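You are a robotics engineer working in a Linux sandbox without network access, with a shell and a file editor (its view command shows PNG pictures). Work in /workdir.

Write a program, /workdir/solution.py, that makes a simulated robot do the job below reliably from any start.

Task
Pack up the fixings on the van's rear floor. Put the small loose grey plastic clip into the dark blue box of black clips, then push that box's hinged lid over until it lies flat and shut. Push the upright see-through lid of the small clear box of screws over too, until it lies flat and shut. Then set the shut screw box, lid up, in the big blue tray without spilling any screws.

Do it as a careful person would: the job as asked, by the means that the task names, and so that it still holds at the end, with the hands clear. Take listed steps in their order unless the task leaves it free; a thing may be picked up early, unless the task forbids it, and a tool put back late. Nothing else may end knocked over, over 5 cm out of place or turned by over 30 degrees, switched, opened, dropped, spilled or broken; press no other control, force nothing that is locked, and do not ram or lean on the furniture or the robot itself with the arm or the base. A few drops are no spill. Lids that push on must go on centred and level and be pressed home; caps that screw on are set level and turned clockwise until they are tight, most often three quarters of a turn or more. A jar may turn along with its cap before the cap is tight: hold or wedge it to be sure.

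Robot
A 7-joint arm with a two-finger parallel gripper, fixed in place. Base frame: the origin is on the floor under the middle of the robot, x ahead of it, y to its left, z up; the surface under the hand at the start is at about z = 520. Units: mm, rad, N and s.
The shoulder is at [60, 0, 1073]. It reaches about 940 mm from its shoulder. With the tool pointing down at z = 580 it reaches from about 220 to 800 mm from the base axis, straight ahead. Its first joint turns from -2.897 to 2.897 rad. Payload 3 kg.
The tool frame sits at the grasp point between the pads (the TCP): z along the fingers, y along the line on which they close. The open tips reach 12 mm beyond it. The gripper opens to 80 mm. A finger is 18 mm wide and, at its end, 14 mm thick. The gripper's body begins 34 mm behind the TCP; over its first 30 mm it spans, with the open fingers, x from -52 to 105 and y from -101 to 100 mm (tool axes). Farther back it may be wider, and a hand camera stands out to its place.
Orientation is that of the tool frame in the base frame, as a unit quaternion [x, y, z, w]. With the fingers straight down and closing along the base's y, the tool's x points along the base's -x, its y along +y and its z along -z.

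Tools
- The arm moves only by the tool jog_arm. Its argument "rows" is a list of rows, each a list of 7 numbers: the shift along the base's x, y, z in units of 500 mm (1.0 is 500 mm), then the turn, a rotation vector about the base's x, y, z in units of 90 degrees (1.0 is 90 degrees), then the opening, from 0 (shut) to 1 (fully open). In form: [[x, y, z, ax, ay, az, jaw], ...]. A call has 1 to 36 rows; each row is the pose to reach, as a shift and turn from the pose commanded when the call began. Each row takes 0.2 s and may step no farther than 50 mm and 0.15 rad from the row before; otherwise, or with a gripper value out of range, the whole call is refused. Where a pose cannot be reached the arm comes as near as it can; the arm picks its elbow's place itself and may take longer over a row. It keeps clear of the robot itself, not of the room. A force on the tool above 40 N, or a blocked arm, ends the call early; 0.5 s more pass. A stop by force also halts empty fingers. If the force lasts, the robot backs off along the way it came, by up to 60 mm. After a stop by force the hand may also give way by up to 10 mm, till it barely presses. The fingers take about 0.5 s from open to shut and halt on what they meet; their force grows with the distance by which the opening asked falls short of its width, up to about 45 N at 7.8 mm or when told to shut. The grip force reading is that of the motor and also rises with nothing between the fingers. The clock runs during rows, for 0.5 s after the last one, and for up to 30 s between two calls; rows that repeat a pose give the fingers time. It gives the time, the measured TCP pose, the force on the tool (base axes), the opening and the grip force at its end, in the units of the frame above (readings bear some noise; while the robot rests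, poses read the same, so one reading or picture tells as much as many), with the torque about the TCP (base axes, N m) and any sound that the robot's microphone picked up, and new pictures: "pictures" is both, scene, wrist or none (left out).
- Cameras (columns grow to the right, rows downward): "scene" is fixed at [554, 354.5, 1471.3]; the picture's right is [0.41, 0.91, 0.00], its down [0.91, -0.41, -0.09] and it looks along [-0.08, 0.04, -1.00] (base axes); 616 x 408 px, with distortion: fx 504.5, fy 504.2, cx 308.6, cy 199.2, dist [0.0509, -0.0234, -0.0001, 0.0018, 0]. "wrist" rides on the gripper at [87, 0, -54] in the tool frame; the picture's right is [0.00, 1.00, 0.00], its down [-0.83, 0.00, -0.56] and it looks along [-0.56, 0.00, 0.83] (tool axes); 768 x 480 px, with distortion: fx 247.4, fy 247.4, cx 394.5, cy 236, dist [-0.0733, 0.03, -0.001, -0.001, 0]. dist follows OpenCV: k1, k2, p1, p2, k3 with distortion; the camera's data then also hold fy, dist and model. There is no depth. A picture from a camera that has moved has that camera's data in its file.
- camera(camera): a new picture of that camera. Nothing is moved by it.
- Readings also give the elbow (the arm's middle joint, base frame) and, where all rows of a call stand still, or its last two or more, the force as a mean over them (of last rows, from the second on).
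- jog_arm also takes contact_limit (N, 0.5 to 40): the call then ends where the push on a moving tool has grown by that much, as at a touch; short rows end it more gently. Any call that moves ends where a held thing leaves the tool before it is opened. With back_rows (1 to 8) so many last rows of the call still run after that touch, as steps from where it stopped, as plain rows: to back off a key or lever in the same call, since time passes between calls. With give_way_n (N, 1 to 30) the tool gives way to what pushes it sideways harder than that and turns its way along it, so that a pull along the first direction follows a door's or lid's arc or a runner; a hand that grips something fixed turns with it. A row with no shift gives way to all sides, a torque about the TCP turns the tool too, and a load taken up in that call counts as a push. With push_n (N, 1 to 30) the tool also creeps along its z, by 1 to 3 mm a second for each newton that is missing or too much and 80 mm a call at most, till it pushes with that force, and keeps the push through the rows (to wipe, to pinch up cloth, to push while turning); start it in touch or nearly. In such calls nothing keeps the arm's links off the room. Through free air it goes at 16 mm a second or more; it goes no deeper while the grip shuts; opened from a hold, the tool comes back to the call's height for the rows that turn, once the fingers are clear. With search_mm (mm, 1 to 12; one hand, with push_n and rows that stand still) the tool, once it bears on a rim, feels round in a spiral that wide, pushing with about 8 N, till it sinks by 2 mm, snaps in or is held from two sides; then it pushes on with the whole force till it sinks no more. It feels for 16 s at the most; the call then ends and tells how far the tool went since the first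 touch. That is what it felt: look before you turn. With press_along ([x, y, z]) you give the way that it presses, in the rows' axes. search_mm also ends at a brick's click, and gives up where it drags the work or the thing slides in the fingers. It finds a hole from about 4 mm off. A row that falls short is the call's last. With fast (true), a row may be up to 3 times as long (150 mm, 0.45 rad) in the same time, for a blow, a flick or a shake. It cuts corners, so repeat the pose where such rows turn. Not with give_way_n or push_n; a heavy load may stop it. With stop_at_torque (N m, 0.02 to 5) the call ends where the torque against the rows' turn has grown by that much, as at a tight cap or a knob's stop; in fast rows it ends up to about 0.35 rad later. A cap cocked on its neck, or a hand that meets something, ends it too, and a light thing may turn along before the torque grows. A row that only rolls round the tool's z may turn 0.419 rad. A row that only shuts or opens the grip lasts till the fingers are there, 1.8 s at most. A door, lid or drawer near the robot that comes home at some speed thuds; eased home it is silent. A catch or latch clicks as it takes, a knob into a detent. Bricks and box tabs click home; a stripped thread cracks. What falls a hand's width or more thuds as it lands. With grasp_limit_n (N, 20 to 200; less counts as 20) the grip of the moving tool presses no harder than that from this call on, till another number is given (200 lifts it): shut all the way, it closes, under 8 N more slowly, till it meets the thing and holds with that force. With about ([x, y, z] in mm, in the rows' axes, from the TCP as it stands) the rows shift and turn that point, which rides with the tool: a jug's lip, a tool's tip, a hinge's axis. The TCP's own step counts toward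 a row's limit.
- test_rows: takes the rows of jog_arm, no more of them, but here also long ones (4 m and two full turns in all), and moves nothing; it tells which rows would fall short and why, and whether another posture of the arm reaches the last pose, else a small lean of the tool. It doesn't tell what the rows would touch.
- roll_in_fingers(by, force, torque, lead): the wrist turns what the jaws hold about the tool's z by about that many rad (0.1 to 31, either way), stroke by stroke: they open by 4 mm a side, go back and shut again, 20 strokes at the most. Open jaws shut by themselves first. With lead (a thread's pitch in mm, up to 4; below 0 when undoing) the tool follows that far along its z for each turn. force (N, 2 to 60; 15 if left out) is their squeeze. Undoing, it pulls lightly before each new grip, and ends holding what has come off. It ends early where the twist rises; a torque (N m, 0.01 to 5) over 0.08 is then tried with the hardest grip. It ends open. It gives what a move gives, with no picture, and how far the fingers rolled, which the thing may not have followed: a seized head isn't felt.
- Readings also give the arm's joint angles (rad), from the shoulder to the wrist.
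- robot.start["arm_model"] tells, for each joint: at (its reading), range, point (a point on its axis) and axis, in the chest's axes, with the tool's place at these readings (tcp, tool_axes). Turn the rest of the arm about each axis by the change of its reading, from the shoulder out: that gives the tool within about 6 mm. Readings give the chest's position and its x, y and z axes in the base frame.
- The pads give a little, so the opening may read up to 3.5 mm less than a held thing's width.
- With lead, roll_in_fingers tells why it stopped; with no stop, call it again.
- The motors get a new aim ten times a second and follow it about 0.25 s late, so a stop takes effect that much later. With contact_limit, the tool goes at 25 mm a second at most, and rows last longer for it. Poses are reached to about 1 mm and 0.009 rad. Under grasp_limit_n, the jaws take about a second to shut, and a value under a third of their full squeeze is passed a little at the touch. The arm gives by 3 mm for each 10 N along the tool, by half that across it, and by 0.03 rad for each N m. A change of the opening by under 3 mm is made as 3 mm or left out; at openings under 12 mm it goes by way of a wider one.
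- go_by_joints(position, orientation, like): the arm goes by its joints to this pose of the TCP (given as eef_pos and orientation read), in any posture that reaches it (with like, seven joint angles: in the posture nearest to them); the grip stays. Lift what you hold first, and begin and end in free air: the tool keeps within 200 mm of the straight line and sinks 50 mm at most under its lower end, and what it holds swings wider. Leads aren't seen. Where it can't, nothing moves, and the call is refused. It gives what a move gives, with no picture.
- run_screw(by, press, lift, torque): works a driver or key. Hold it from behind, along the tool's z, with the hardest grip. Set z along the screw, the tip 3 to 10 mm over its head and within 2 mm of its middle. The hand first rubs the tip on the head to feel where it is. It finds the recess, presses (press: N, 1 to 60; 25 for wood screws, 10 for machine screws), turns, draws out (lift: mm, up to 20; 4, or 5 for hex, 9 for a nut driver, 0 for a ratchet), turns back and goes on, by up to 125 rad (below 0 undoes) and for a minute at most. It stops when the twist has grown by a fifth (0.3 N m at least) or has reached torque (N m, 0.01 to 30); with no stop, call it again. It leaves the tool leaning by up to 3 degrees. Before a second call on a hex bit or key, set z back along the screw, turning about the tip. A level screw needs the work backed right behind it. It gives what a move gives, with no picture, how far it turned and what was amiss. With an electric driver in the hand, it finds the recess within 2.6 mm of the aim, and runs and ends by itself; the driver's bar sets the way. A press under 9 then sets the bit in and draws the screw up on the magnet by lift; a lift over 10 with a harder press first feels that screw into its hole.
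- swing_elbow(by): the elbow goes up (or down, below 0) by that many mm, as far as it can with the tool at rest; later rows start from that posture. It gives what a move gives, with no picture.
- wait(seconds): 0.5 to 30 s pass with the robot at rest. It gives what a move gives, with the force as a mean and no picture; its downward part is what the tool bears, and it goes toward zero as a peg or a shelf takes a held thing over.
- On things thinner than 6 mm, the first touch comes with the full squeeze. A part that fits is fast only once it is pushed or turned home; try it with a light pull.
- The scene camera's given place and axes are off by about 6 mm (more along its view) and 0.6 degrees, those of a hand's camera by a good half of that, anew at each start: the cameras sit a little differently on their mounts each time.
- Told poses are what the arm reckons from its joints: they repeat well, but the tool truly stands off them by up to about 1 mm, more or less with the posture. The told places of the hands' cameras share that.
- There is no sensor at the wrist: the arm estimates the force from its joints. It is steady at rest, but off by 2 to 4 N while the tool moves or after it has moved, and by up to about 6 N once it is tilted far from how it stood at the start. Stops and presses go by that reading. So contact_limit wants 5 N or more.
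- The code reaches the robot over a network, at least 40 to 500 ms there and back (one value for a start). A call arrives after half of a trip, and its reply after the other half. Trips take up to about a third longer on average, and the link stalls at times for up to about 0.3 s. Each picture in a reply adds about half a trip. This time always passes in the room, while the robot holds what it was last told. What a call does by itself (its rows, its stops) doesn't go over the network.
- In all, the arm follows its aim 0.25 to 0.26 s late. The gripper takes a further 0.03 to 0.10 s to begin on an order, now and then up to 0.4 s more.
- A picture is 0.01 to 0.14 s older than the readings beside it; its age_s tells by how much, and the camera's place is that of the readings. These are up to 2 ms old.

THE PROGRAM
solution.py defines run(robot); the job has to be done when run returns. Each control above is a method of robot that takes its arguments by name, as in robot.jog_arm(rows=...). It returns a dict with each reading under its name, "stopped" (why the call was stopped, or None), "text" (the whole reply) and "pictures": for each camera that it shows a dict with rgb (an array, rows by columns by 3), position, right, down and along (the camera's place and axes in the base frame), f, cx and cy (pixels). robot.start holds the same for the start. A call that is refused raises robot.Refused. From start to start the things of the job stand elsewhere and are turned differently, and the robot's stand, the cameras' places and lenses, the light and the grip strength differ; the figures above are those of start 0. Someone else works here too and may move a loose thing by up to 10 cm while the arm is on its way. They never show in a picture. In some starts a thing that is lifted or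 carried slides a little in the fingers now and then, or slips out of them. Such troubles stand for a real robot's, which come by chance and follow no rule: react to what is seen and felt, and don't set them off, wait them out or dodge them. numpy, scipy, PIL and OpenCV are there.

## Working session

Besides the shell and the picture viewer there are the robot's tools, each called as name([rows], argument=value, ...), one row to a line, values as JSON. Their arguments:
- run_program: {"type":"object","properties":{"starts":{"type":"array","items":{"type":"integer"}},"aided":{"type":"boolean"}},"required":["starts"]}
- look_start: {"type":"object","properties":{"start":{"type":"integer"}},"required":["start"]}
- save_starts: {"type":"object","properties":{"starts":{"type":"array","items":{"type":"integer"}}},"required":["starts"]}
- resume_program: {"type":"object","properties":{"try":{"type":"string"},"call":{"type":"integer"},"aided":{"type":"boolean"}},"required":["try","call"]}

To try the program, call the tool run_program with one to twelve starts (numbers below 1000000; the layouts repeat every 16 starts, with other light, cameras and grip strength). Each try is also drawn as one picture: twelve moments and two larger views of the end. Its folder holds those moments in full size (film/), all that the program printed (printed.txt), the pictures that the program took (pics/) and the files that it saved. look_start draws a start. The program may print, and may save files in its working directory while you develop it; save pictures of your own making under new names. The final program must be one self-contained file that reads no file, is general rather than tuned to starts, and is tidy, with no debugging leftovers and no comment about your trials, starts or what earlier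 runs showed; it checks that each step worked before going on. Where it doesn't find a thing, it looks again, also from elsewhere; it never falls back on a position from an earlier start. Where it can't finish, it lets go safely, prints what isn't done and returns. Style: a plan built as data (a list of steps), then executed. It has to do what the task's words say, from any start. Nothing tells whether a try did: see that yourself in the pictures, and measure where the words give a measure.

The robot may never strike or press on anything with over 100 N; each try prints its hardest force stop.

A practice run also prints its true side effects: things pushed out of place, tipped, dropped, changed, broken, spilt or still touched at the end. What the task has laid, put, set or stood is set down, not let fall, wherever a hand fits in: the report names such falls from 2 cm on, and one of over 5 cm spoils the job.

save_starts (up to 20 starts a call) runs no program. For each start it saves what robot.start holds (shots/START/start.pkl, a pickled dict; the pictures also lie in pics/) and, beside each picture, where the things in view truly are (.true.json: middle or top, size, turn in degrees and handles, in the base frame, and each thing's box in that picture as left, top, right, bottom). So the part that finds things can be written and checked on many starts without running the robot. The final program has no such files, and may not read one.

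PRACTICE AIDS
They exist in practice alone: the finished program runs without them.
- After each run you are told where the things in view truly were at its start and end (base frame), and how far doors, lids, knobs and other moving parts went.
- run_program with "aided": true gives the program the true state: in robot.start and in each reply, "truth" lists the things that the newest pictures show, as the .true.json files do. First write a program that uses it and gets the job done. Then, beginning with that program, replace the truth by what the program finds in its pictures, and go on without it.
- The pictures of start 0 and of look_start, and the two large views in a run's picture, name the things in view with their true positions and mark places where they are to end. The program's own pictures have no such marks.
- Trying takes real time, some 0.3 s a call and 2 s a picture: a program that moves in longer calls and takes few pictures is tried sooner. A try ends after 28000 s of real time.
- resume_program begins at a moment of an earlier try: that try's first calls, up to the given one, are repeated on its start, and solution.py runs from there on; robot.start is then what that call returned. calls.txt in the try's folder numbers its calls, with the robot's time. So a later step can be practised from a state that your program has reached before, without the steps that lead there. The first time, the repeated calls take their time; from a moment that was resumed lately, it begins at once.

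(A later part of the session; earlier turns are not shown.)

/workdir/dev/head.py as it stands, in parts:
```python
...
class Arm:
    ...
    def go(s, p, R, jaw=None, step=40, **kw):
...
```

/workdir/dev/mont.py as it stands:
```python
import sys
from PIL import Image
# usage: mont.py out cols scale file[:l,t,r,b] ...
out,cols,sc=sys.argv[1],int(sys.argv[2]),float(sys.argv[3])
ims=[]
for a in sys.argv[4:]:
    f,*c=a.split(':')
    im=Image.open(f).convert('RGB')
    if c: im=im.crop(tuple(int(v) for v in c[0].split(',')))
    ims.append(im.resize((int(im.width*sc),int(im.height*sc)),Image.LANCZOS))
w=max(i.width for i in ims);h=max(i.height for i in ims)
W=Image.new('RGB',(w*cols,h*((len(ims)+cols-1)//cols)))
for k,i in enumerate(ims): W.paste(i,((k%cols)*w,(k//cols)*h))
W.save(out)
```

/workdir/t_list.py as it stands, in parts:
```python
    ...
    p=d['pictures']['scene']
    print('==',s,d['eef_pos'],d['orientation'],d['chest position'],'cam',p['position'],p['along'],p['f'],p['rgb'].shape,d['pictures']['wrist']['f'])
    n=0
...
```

run_program(starts=[0], aided=true)

```text
start 0: the program ran to its end; ended at 87 s after 52 calls; force stops 3, the hardest at 40 N; side effects: none; picture: runs/004_start0/film.png
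truly, at the start (base frame, mm): curtain clip middle [617.0, 476.0, 523.0], turned -45.0 degrees; clip box middle [665.0, 354.0, 543.0], turned -45.0 degrees; clip box lid middle [710.0, 399.0, 612.0], turned to 110.0 degrees (shut 0.0, open 110.0); screw box lid middle [538.0, 624.0, 585.0], turned to 90.0 degrees (shut 0.0, open 150.0); screw box middle [545.0, 590.0, 535.0], turned 12.0 degrees; bonded parts tray top [403.0, 460.0, 523.0], turned -45.0 degrees; insulating tape middle [679.0, 170.0, 529.0], turned -45.0 degrees; trim clip middle [627.0, 355.0, 534.0], turned -45.0 degrees; trim clip middle [646.0, 335.0, 534.0], turned -45.0 degrees; trim clip middle [667.0, 316.0, 534.0], turned -45.0 degrees; bonded parts tray middle [403.0, 460.0, 535.0], turned -45.0 degrees; trim clip middle [646.0, 372.0, 534.0], turned -45.0 degrees; trim clip middle [663.0, 356.0, 534.0], turned -45.0 degrees; trim clip middle [684.0, 336.0, 534.0], turned -45.0 degrees; trim clip middle [662.0, 391.0, 534.0], turned -45.0 degrees; trim clip middle [684.0, 369.0, 534.0], turned -45.0 degrees
truly, at the end (base frame, mm): curtain clip middle [617.0, 476.0, 523.0], turned -45.0 degrees; clip box middle [665.0, 354.0, 543.0], turned -45.0 degrees; clip box lid middle [710.0, 399.0, 612.0], turned to 110.0 degrees (shut 0.0, open 110.0); screw box lid middle [538.0, 624.0, 585.0], turned to 90.0 degrees (shut 0.0, open 150.0); screw box middle [545.0, 590.0, 535.0], turned 12.0 degrees; bonded parts tray top [403.0, 460.0, 523.0], turned -45.0 degrees
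truly, parts that move: clip box lid turns from 0 (shut) to 110 (open) degrees: 110 at the start, 110 to 110 on the way, 110 at the end; screw box lid turns from 0 (shut) to 150 (open) degrees: 90 at the start, 90 to 90 on the way, 90 at the end
ow's line, as far along as the tool got"]
TOUCH 180 50 [469.5, 179.7, 562.4] [0.0, -1.2, 1.8] [0.03, -0.06, -0.46]
GO [470 180 620] -> {'stopped': None, 'eef_pos': [469.7, 180.4, 619.8], 'ft_force': [-0.9, -0.5, -0.8], 'torque': [0.25, 0.07, -0.32], 'grip_width': 0.0, 'joint angles': [-0.281, 1.278, 0.616, 1.653, -0.44, 1.288, -2.58]} ['stops so far: 3, the hardest at 40 N']
GO [470 300 750] -> {'stopped': None, 'eef_pos': [470.0, 300.5, 750.3], 'ft_force': [-0.7, -1.3, -0.6], 'torque': [0.28, 0.06, -0.08], 'grip_width': 0.0, 'joint angles': [0.155, 0.597, 0.391, 2.279, -0.644, 0.374, -1.258]} ['stops so far: 3, the hardest at 40 N']
GO [617. 476. 700.] -> {'stopped': None, 'eef_pos': [616.5, 476.3, 700.0], 'ft_force': [-0.3, 0.6, 0.0], 'torque': [0.1, 0.09, -0.1], 'grip_width': 80.0, 'joint angles': [0.421, 1.199, 0.403, 1.223, -0.527, 0.824, -1.401]} ['stops so far: 3, the hardest at 40 N']
GO [607. 466. 630.] -> {'stopped': None, 'eef_pos': [607.0, 466.4, 630.1], 'ft_force': [-0.4, 0.3, -0.5], 'torque': [0.06, 0.01, -0.21], 'grip_width': 80.0, 'joint angles': [0.443, 1.332, 0.367, 1.161, -0.546, 0.744, -1.398]} ['stops so far: 3, the hardest at 40 N']
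GO [607. 466. 580.] -> {'stopped': None, 'eef_pos': [607.2, 466.1, 579.6], 'ft_force': [-0.6, -0.8, -0.5], 'torque': [-0.03, 0.08, -0.14], 'grip_width': 80.0, 'joint angles': [0.48, 1.489, 0.353, 0.99, -0.538, 0.745, -1.429]} ['stops so far: 3, the hardest at 40 N']
GO [607. 466. 700.] -> {'stopped': None, 'eef_pos': [606.9, 466.2, 700.0], 'ft_force': [0.8, 0.7, -0.8], 'torque': [-0.02, 0.1, 0.07], 'grip_width': 80.0, 'joint angles': [0.405, 1.152, 0.394, 1.319, -0.529, 0.777, -1.384]} ['stops so far: 3, the hardest at 40 N']
GO [ 520  330 1000] -> {'stopped': None, 'eef_pos': [519.6, 330.0, 999.6], 'ft_force': [-0.3, 0.3, -1.0], 'torque': [0.01, -0.04, -0.04], 'grip_width': 80.0, 'joint angles': [0.131, 0.15, 0.506, 2.091, -0.093, 0.923, -0.88]} ['stops so far: 3, the hardest at 40 N']
GO [ 520  330 1000] -> {'stopped': None, 'eef_pos': [519.8, 330.1, 999.5], 'ft_force': [3.0, -0.2, -0.4], 'torque': [0.03, 0.25, 0.12], 'grip_width': 80.0, 'joint angles': [0.209, 0.024, 0.431, 2.363, -1.41, 0.449, 0.298]} ['stops so far: 3, the hardest at 40 N']
GO [ 520  330 1000] -> {'stopped': None, 'eef_pos': [519.8, 330.2, 999.7], 'ft_force': [3.6, 0.3, -1.1], 'torque': [0.32, -0.36, -0.02], 'grip_width': 80.0, 'joint angles': [0.356, 0.164, 0.51, 2.487, -2.241, 1.302, 1.124]} ['stops so far: 3, the hardest at 40 N']
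```

```bash
cd /workdir; grep -B1 TOUCH runs/004_start0/printed.txt | cut -c1-520; ls runs/004_start0/pics; P=runs/004_start0/pics; python3 dev/mont.py /tmp/a.png 2 1 $P/047_wrist.png $P/048_wrist.png $P/050_scene.png $P/052_scene.png
```

```text
GO [470 180 515] -> {'stopped': "stopped in row 4: the force on the tool changed by as much as was asked; the commanded pose now lies on the row's line, as far along as the tool got", 'eef_pos': [469.3, 179.8, 532.7], 'ft_force': [0.5, 0.1, 1.6], 'torque': [-0.06, -0.15, 0.1], 'grip_width': 0.0, 'joint angles': [0.414, 1.138, 0.0, 2.119, 0.003, -0.113, 0.412]} ["stopped in row 4: the force on the tool changed by as much as was asked; the commanded pose now lies on the row's line, as far along as the tool got"]
TOUCH 0 0 [469.3, 179.8, 532.7] [0.5, 0.1, 1.6] [-0.06, -0.15, 0.1]
--
GO [470 180 515] -> {'stopped': 'stopped in row 4: the force on the tool passed its limit at 40 N (the readings are from after the stop); the commanded pose is now the measured one', 'eef_pos': [470.2, 179.7, 534.6], 'ft_force': [-0.9, 0.5, 0.5], 'torque': [0.01, 0.07, -0.22], 'grip_width': 0.0, 'joint angles': [0.276, 1.119, 0.091, 2.005, 0.003, 0.262, 0.321]} ['stops so far: 1, the hardest at 40 N', 'stopped in row 4: the force on the tool passed its limit at 40 N (the readings are from after the stop); the comma
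TOUCH 0 -15 [470.2, 179.7, 534.6] [-0.9, 0.5, 0.5] [0.01, 0.07, -0.22]
--
GO [470 180 515] -> {'stopped': "stopped in row 3: the force on the tool changed by as much as was asked; the commanded pose now lies on the row's line, as far along as the tool got", 'eef_pos': [470.5, 180.1, 535.5], 'ft_force': [-0.2, 0.1, 2.3], 'torque': [0.32, 0.1, -0.17], 'grip_width': 0.0, 'joint angles': [0.208, 1.173, 0.133, 1.81, 0.035, 0.67, 0.262]} ['stops so far: 1, the hardest at 40 N', "stopped in row 3: the force on the tool changed by as much as was asked; the commanded pose now lies on the row's li
TOUCH 0 -30 [470.5, 180.1, 535.5] [-0.2, 0.1, 2.3] [0.32, 0.1, -0.17]
--
GO [470 180 515] -> {'stopped': "stopped in row 3: the force on the tool changed by as much as was asked; the commanded pose now lies on the row's line, as far along as the tool got", 'eef_pos': [469.5, 180.3, 535.6], 'ft_force': [-1.5, 0.1, 3.3], 'torque': [0.02, -0.21, 0.02], 'grip_width': 0.0, 'joint angles': [0.18, 1.292, 0.15, 1.555, 0.058, 1.061, 0.227]} ['stops so far: 1, the hardest at 40 N', "stopped in row 3: the force on the tool changed by as much as was asked; the commanded pose now lies on the row's l
TOUCH 0 -45 [469.5, 180.3, 535.6] [-1.5, 0.1, 3.3] [0.02, -0.21, 0.02]
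--
GO [470 180 515] -> {'stopped': "stopped in row 5: the force on the tool changed by as much as was asked; the commanded pose now lies on the row's line, as far along as the tool got", 'eef_pos': [470.9, 179.6, 537.2], 'ft_force': [-0.1, -0.7, 5.1], 'torque': [0.28, -0.3, -0.17], 'grip_width': 0.0, 'joint angles': [0.173, 1.407, 0.154, 1.335, 0.073, 1.333, 0.225]} ['stops so far: 1, the hardest at 40 N', "stopped in row 5: the force on the tool changed by as much as was asked; the commanded pose now lies on the row'
TOUCH 0 -55 [470.9, 179.6, 537.2] [-0.1, -0.7, 5.1] [0.28, -0.3, -0.17]
--
GO [470 180 515] -> {'stopped': "stopped in row 5: the force on the tool changed by as much as was asked; the commanded pose now lies on the row's line, as far along as the tool got", 'eef_pos': [469.4, 180.2, 548.7], 'ft_force': [0.0, -0.3, 2.3], 'torque': [0.2, -0.27, -0.17], 'grip_width': 0.0, 'joint angles': [0.169, 1.534, 0.164, 1.091, 0.089, 1.627, 0.229]} ['stops so far: 1, the hardest at 40 N', "stopped in row 5: the force on the tool changed by as much as was asked; the commanded pose now lies on the row's
TOUCH 0 -65 [469.4, 180.2, 548.7] [0.0, -0.3, 2.3] [0.2, -0.27, -0.17]
--
GO [470 180 515] -> {'stopped': 'stopped in row 4: the force on the tool passed its limit at 40 N (the readings are from after the stop); the commanded pose is now the measured one', 'eef_pos': [469.7, 180.6, 534.7], 'ft_force': [0.4, -0.5, 0.7], 'torque': [-0.09, 0.12, -0.25], 'grip_width': 0.0, 'joint angles': [-0.159, 1.225, 0.377, 1.934, -0.92, 0.442, -2.199]} ['stops so far: 2, the hardest at 40 N', 'stopped in row 4: the force on the tool passed its limit at 40 N (the readings are from after the stop); the co
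TOUCH 180 15 [469.7, 180.6, 534.7] [0.4, -0.5, 0.7] [-0.09, 0.12, -0.25]
--
GO [470 180 515] -> {'stopped': 'stopped in row 4: the force on the tool passed its limit at 40 N (the readings are from after the stop); the commanded pose is now the measured one', 'eef_pos': [469.3, 180.5, 535.1], 'ft_force': [-1.4, -0.4, 0.4], 'torque': [0.12, 0.08, -0.02], 'grip_width': 0.0, 'joint angles': [-0.227, 1.286, 0.473, 1.84, -0.756, 0.682, -2.386]} ['stops so far: 3, the hardest at 40 N', 'stopped in row 4: the force on the tool passed its limit at 40 N (the readings are from after the stop); the co
TOUCH 180 25 [469.3, 180.5, 535.1] [-1.4, -0.4, 0.4] [0.12, 0.08, -0.02]
--
GO [470 180 515] -> {'stopped': "stopped in row 8: the force on the tool changed by as much as was asked; the commanded pose now lies on the row's line, as far along as the tool got", 'eef_pos': [470.5, 180.1, 535.8], 'ft_force': [-0.4, -1.0, 1.3], 'torque': [0.25, -0.27, -0.09], 'grip_width': 0.0, 'joint angles': [-0.241, 1.358, 0.524, 1.698, -0.62, 0.92, -2.508]} ['stops so far: 3, the hardest at 40 N', "stopped in row 8: the force on the tool changed by as much as was asked; the commanded pose now lies on the ro
TOUCH 180 35 [470.5, 180.1, 535.8] [-0.4, -1.0, 1.3] [0.25, -0.27, -0.09]
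--
GO [470 180 515] -> {'stopped': "stopped in row 7: the force on the tool changed by as much as was asked; the commanded pose now lies on the row's line, as far along as the tool got", 'eef_pos': [469.5, 179.7, 562.4], 'ft_force': [0.0, -1.2, 1.8], 'torque': [0.03, -0.06, -0.46], 'grip_width': 0.0, 'joint angles': [-0.229, 1.419, 0.571, 1.51, -0.464, 1.271, -2.615]} ['stops so far: 3, the hardest at 40 N', "stopped in row 7: the force on the tool changed by as much as was asked; the commanded pose now lies on the ro
TOUCH 180 50 [469.5, 179.7, 562.4] [0.0, -1.2, 1.8] [0.03, -0.06, -0.46]
000_scene.json
000_scene.png
000_wrist.json
000_wrist.png
059_scene.json
059_scene.png
059_wrist.json
059_wrist.png
060_scene.json
060_scene.png
060_wrist.json
060_wrist.png
062_scene.json
062_scene.png
062_wrist.json
062_wrist.png
064_scene.json
064_scene.png
064_wrist.json
064_wrist.pngTraceback (most recent call last):
  File "/workdir/dev/mont.py", line 8, in <module>
    im=Image.open(f).convert('RGB')
       ~~~~~~~~~~^^^
    fp = builtins.open(filename, "rb")
FileNotFoundError: [Errno 2] No such file or directory: 'runs/004_start0/pics/047_wrist.png'
```

View /tmp/a.png

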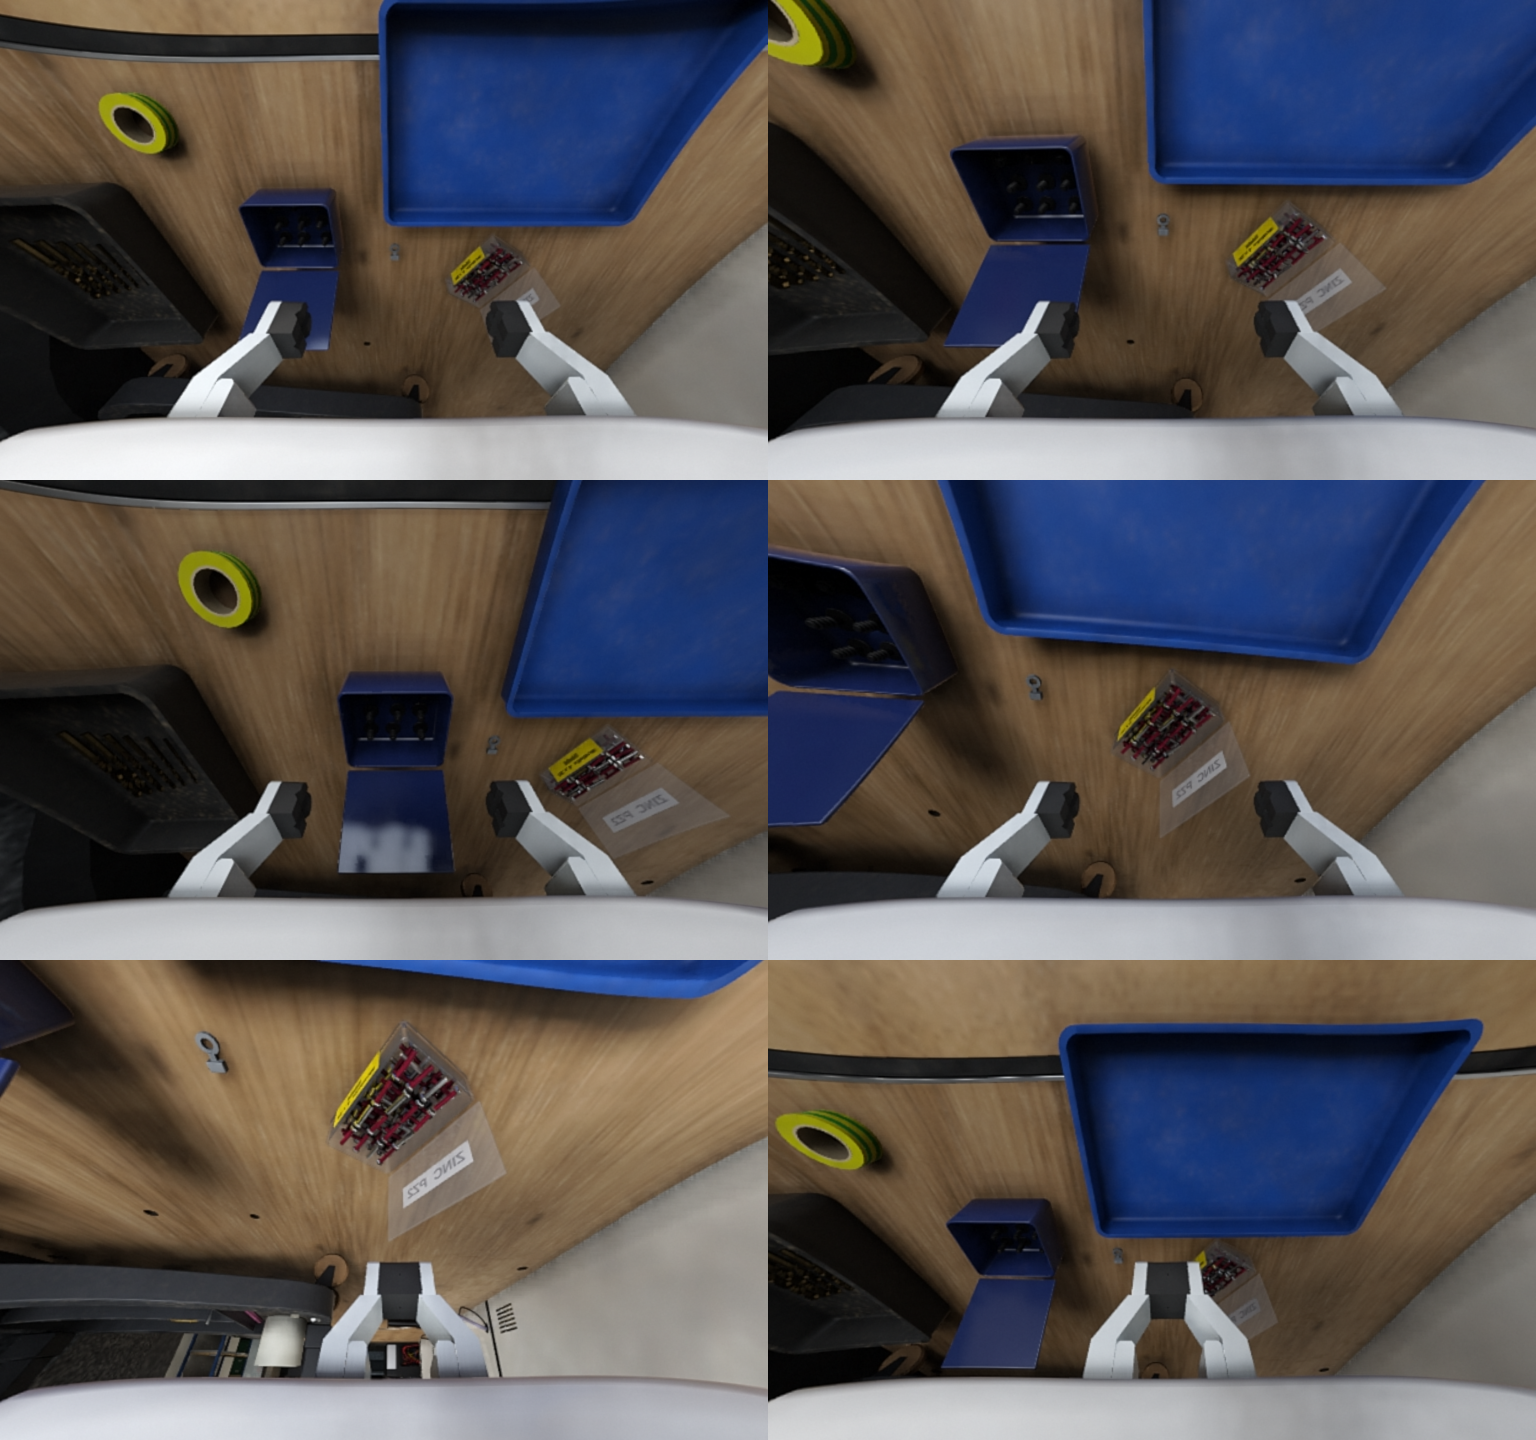

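```bash
cd /workdir; P=runs/004_start0/pics; python3 dev/mont.py /tmp/a.png 2 1 $P/059_wrist.png $P/060_wrist.png $P/062_scene.png $P/064_scene.png;  python3 dev/mont.py /tmp/b.png 2 6 $P/059_wrist.png:300,150,420,270 $P/060_wrist.png:300,190,420,310
```

```text
(no output)
```

View /tmp/a.png

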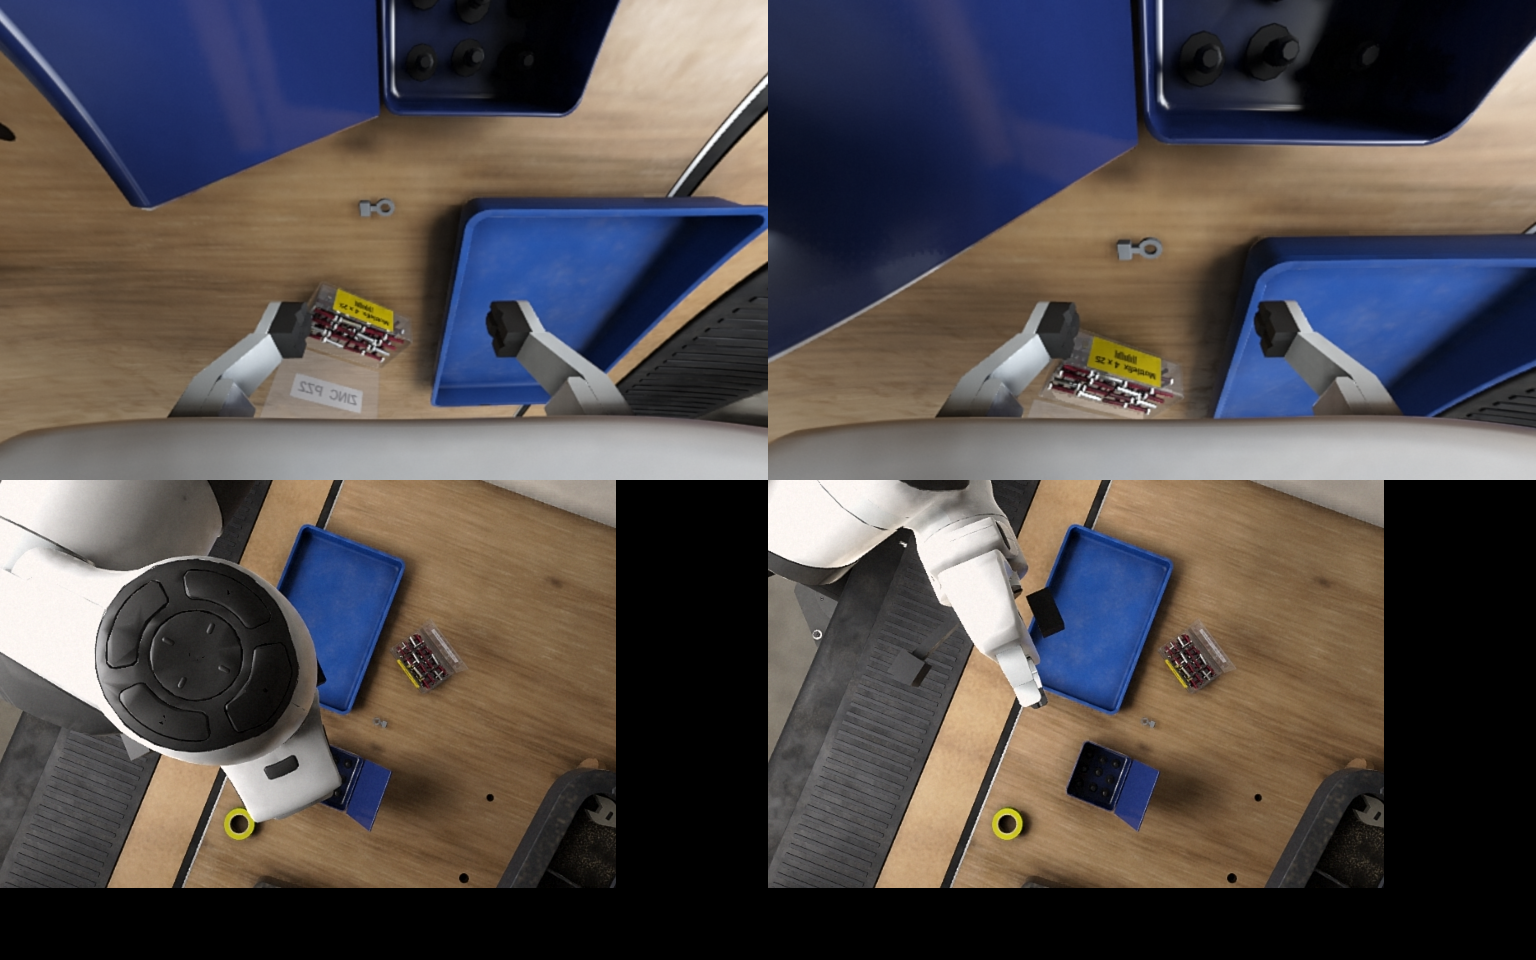

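```bash
cd /workdir; cat > dev/geo.py <<'E'
import json, numpy as np, cv2
from PIL import Image
from scipy.spatial.transform import Rotation as Rot
def load(path):
    c=json.load(open(path+'.json'))
    c={k:(np.array(v,float) if isinstance(v,list) else v) for k,v in c.items()}
    c['rgb']=np.array(Image.open(path+'.png').convert('RGB'))
    return c
def proj(c,P):
    P=np.asarray(P,float); d=P-c['position']
    z=d@c['along']; x=d@c['right']/z; y=d@c['down']/z
    k1,k2,p1,p2,k3=c['dist']; r2=x*x+y*y; g=1+k1*r2+k2*r2*r2+k3*r2**3
    return np.stack([c['f']*(x*g+2*p1*x*y+p2*(r2+2*x*x))+c['cx'], c['fy']*(y*g+p1*(r2+2*y*y)+2*p2*x*y)+c['cy']],-1)
def tool(yaw, lean=0.0, side=0.0):
    return Rot.from_euler('ZYX', [yaw, -lean, side], degrees=True).as_matrix() @ np.diag([-1.0, 1.0, -1.0])
def rect(c,O,U,V,us,vs):
    A,B=np.meshgrid(us,vs)
    uv=proj(c,np.asarray(O)+A[...,None]*np.asarray(U)+B[...,None]*np.asarray(V)).astype(np.float32)
    return cv2.remap(c['rgb'],uv[...,0],uv[...,1],cv2.INTER_CUBIC)
E
cd dev; python3 - <<'E'
from geo import *
def grid(im,us,vs,st=10):
    im=im.copy(); k=1/(us[1]-us[0])
    for u in range(int(np.ceil(us[0]/st))*st,int(us[-1]),st):
        x=int((u-us[0])*k); cv2.line(im,(x,0),(x,im.shape[0]),(0,255,0) if u%50==0 else (0,110,0),1)
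        if u%(2*st)==0: cv2.putText(im,str(u),(x,12),0,.4,(255,0,0))
    for v in range(int(np.ceil(vs[0]/st))*st,int(vs[-1]),st):
        y=int((v-vs[0])*k); cv2.line(im,(0,y),(im.shape[1],y),(0,255,0) if v%50==0 else (0,110,0),1)
        if v%(2*st)==0: cv2.putText(im,str(v),(0,y),0,.4,(255,0,0))
    return im
c=load('../runs/004_start0/pics/064_scene'); R=tool(90,0,-90); p=np.array([519.8,330.2,999.7])
print(R.T@(c['position']-p))
us=np.arange(-80,140,.3); vs=np.arange(-160,30,.3)
a=grid(rect(c,p,R[:,0],R[:,2],us,vs),us,vs)
c=load('../runs/003_start0/pics/011_scene'); R=Rot.from_quat([-0.352, 0.846, 0.156, 0.368]).as_matrix(); p=np.array([450,400.5,700.4])
print(R.T@(c['position']-p))
us=np.arange(-110,110,.3)
b=grid(rect(c,p-50*R[:,0],R[:,1],R[:,2],us,vs),us,vs)
c=load('../runs/004_start0/pics/060_wrist')
us=np.arange(-25,25,.08); vs=np.arange(-15,15,.08)
d=grid(rect(c,[617,476,523],[.707,.707,0],[.707,-.707,0],us,vs),us,vs,5)
W=np.zeros((a.shape[0]+d.shape[0],a.shape[1]+b.shape[1],3),np.uint8)
W[:a.shape[0]]=np.hstack([a,b]); W[a.shape[0]:,:d.shape[1]]=d
e=cv2.resize(c['rgb'][220:275,335:410],None,fx=6.5,fy=6.5,interpolation=cv2.INTER_CUBIC); W[a.shape[0]:a.shape[0]+e.shape[0],700:700+e.shape[1]]=e
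Image.fromarray(W).save('/tmp/a.png')
E
```

```text
[ -24.3 -471.6   34.2]
[-592.91640817 -102.51656827 -495.13563409]
```

View /tmp/a.png

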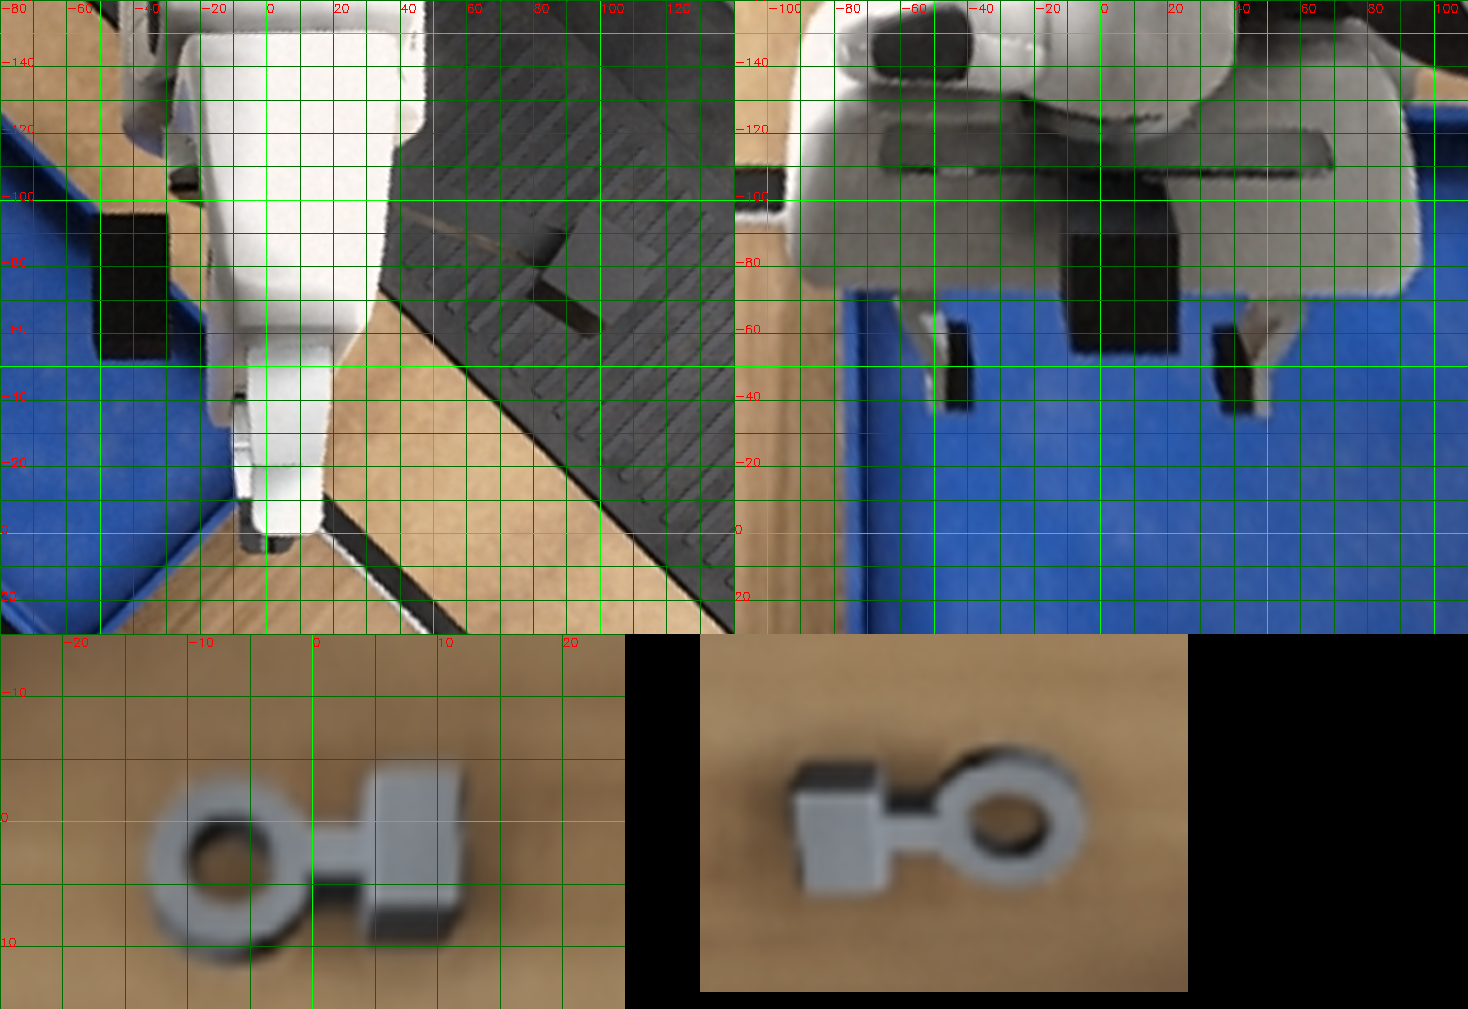

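```bash
cd /workdir; cat dev/head.py > solution.py; cat >> solution.py <<'E'
def margin(p, R):
    S = np.array([60, 0, 1073.0]); z = R[:, 2]
    F = p - 207 * z
    d = S - F; r = d - (d @ z) * z
    W = F + 88 * r / np.linalg.norm(r) - S
    w = np.array([np.hypot(*W[:2]), W[2]])
    low = 1.72788 + np.arctan2(82.5, 316) - np.pi / 2
    a = min(low, np.arctan2(-w[1], w[0]))
    E = 326.6 * np.array([np.cos(a), -np.sin(a)])
    return 392.8 - np.linalg.norm(w - E)


def run(robot):
    a = Arm(robot)
    a.go([520, 480, 720], tool(45), jaw=1)
    for yaw0 in (45, 135, 200):
        a.go([520, 480, 720], tool(yaw0))
        for z, yaw, lean in ((535, 0, 0), (535, 0, 15), (535, -35, 25), (535, 0, 30), (640, 0, 0), (640, 0, 30), (640, 30, 20)):
            R = tool(yaw0 + yaw, lean if yaw0 < 100 else -lean)
            lo, hi = 650, 860
            for _ in range(7):
                m = (lo + hi) / 2
                p = np.array([60 + m * .707, m * .707, z])
                rows = a.rows(p, R, 1.0)
                r = robot.test_rows(rows=[[float(v) for v in r] for r in rows])
                if 'every row is in reach' in r['text']: lo = m
                else: hi = m; why = r['text']
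            p = np.array([60 + lo * .707, lo * .707, z])
            print('REACH', yaw0, z, yaw, lean, round(lo, 1), 'margin', round(margin(p, R), 1), why[:150])
E
```

```text
(no output)
```

run_program(starts=[0])

```text
start 0: the program ran to its end; ended at 20 s after 151 calls; force stops 0; side effects: none; picture: runs/005_start0/film.png
truly, at the start (base frame, mm): curtain clip middle [617.0, 476.0, 523.0], turned -45.0 degrees; clip box middle [665.0, 354.0, 543.0], turned -45.0 degrees; clip box lid middle [710.0, 399.0, 612.0], turned to 110.0 degrees (shut 0.0, open 110.0); screw box lid middle [538.0, 624.0, 585.0], turned to 90.0 degrees (shut 0.0, open 150.0); screw box middle [545.0, 590.0, 535.0], turned 12.0 degrees; bonded parts tray top [403.0, 460.0, 523.0], turned -45.0 degrees; insulating tape middle [679.0, 170.0, 529.0], turned -45.0 degrees; trim clip middle [627.0, 355.0, 534.0], turned -45.0 degrees; trim clip middle [646.0, 335.0, 534.0], turned -45.0 degrees; trim clip middle [667.0, 316.0, 534.0], turned -45.0 degrees; bonded parts tray middle [403.0, 460.0, 535.0], turned -45.0 degrees; trim clip middle [646.0, 372.0, 534.0], turned -45.0 degrees; trim clip middle [663.0, 356.0, 534.0], turned -45.0 degrees; trim clip middle [684.0, 336.0, 534.0], turned -45.0 degrees; trim clip middle [662.0, 391.0, 534.0], turned -45.0 degrees; trim clip middle [684.0, 369.0, 534.0], turned -45.0 degrees
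truly, at the end (base frame, mm): curtain clip middle [617.0, 476.0, 523.0], turned -45.0 degrees; clip box middle [665.0, 354.0, 543.0], turned -45.0 degrees; clip box lid middle [710.0, 399.0, 612.0], turned to 110.0 degrees (shut 0.0, open 110.0); screw box lid middle [538.0, 624.0, 585.0], turned to 90.0 degrees (shut 0.0, open 150.0); screw box middle [545.0, 590.0, 535.0], turned 12.0 degrees; bonded parts tray top [403.0, 460.0, 523.0], turned -45.0 degrees; screw middle [513.0, 564.0, 545.0], turned -164.0 degrees; screw middle [537.0, 569.0, 545.0], turned -163.0 degrees; screw middle [511.0, 576.0, 545.0], turned -174.0 degrees; screw middle [510.0, 569.0, 539.0], turned -79.0 degrees; screw middle [521.0, 571.0, 539.0], turned 105.0 degrees; screw middle [535.0, 582.0, 545.0], turned 7.0 degrees; screw middle [561.0, 574.0, 545.0], turned -165.0 degrees; screw middle [532.0, 573.0, 539.0], turned -81.0 degrees; screw middle [513.0, 564.0, 533.0], turned 13.0 degrees; screw middle [543.0, 576.0, 539.0], turned 104.0 degrees
truly, parts that move: clip box lid turns from 0 (shut) to 110 (open) degrees: 110 at the start, 110 to 110 on the way, 110 at the end; screw box lid turns from 0 (shut) to 150 (open) degrees: 90 at the start, 90 to 90 on the way, 90 at the end
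 posture reaches the last pose from he
REACH 135 535 -35 25 674.6 margin -2.6 would fall short: row 6 (row 6: joint 2 at its end (1 is at the shoulder); short by 4.0 mm and 0.017 rad; no clear posture reaches the last pose from 
REACH 135 535 0 30 709.1 margin -1.3 would fall short: row 5 (row 5: joint 2 at its end (1 is at the shoulder); short by 3.0 mm and 0.0 rad; no clear posture reaches the last pose from he
REACH 135 640 0 0 773.0 margin -1.9 would fall short: row 4 (row 4: the arm is stretched; short by 5.0 mm and 0.0 rad; no clear posture reaches the last pose from here)
REACH 135 640 0 30 759.9 margin -2.5 would fall short: row 5 (row 5: the arm is stretched; short by 4.0 mm and 0.017 rad; no clear posture reaches the last pose from here; it does with th
REACH 135 640 30 20 796.0 margin -1.1 would fall short: row 5 (row 5: joint 2 at its end (1 is at the shoulder); short by 4.0 mm and 0.017 rad; no clear posture reaches the last pose from 
GO [520 480 720] -> {'stopped': None, 'eef_pos': [520.5, 480.0, 720.0], 'ft_force': [0.6, 0.7, -0.5], 'torque': [0.0, 0.02, 0.09], 'grip_width': 80.0, 'joint angles': [0.272, 1.049, 0.6, 1.614, -0.813, 0.744, -2.231]} []
REACH 200 535 0 0 727.1 margin -1.5 would fall short: row 5 (row 5: joint 2 at its end (1 is at the shoulder); short by 6.0 mm and 0.0 rad; no clear posture reaches the last pose from he
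REACH 200 535 0 15 755.0 margin -1.0 would fall short: row 6 (row 6: joint 2 at its end (1 is at the shoulder); short by 6.0 mm and 0.0 rad; no clear posture reaches the last pose from he
REACH 200 535 -35 25 745.2 margin -0.3 would fall short: row 6 (row 6: joint 2 at its end (1 is at the shoulder); short by 3.0 mm and 0.017 rad; no clear posture reaches the last pose from 
REACH 200 535 0 30 763.2 margin 0.2 would fall short: row 6 (row 6: joint 2 at its end (1 is at the shoulder); short by 4.0 mm and 0.017 rad; no clear posture reaches the last pose from 
REACH 200 640 0 0 773.0 margin -1.9 would fall short: row 4 (row 4: the arm is stretched; short by 4.0 mm and 0.0 rad; no clear posture reaches the last pose from here; it does with the 
REACH 200 640 0 30 832.1 margin -1.9 would fall short: row 5 (row 5: joint 2 at its end (1 is at the shoulder); short by 6.0 mm and 0.017 rad; no clear posture reaches the last pose from 
REACH 200 640 30 20 822.3 margin -1.3 would fall short: row 5 (row 5: joint 2 at its end (1 is at the shoulder); short by 5.0 mm and 0.017 rad; no clear posture reaches the last pose from
```

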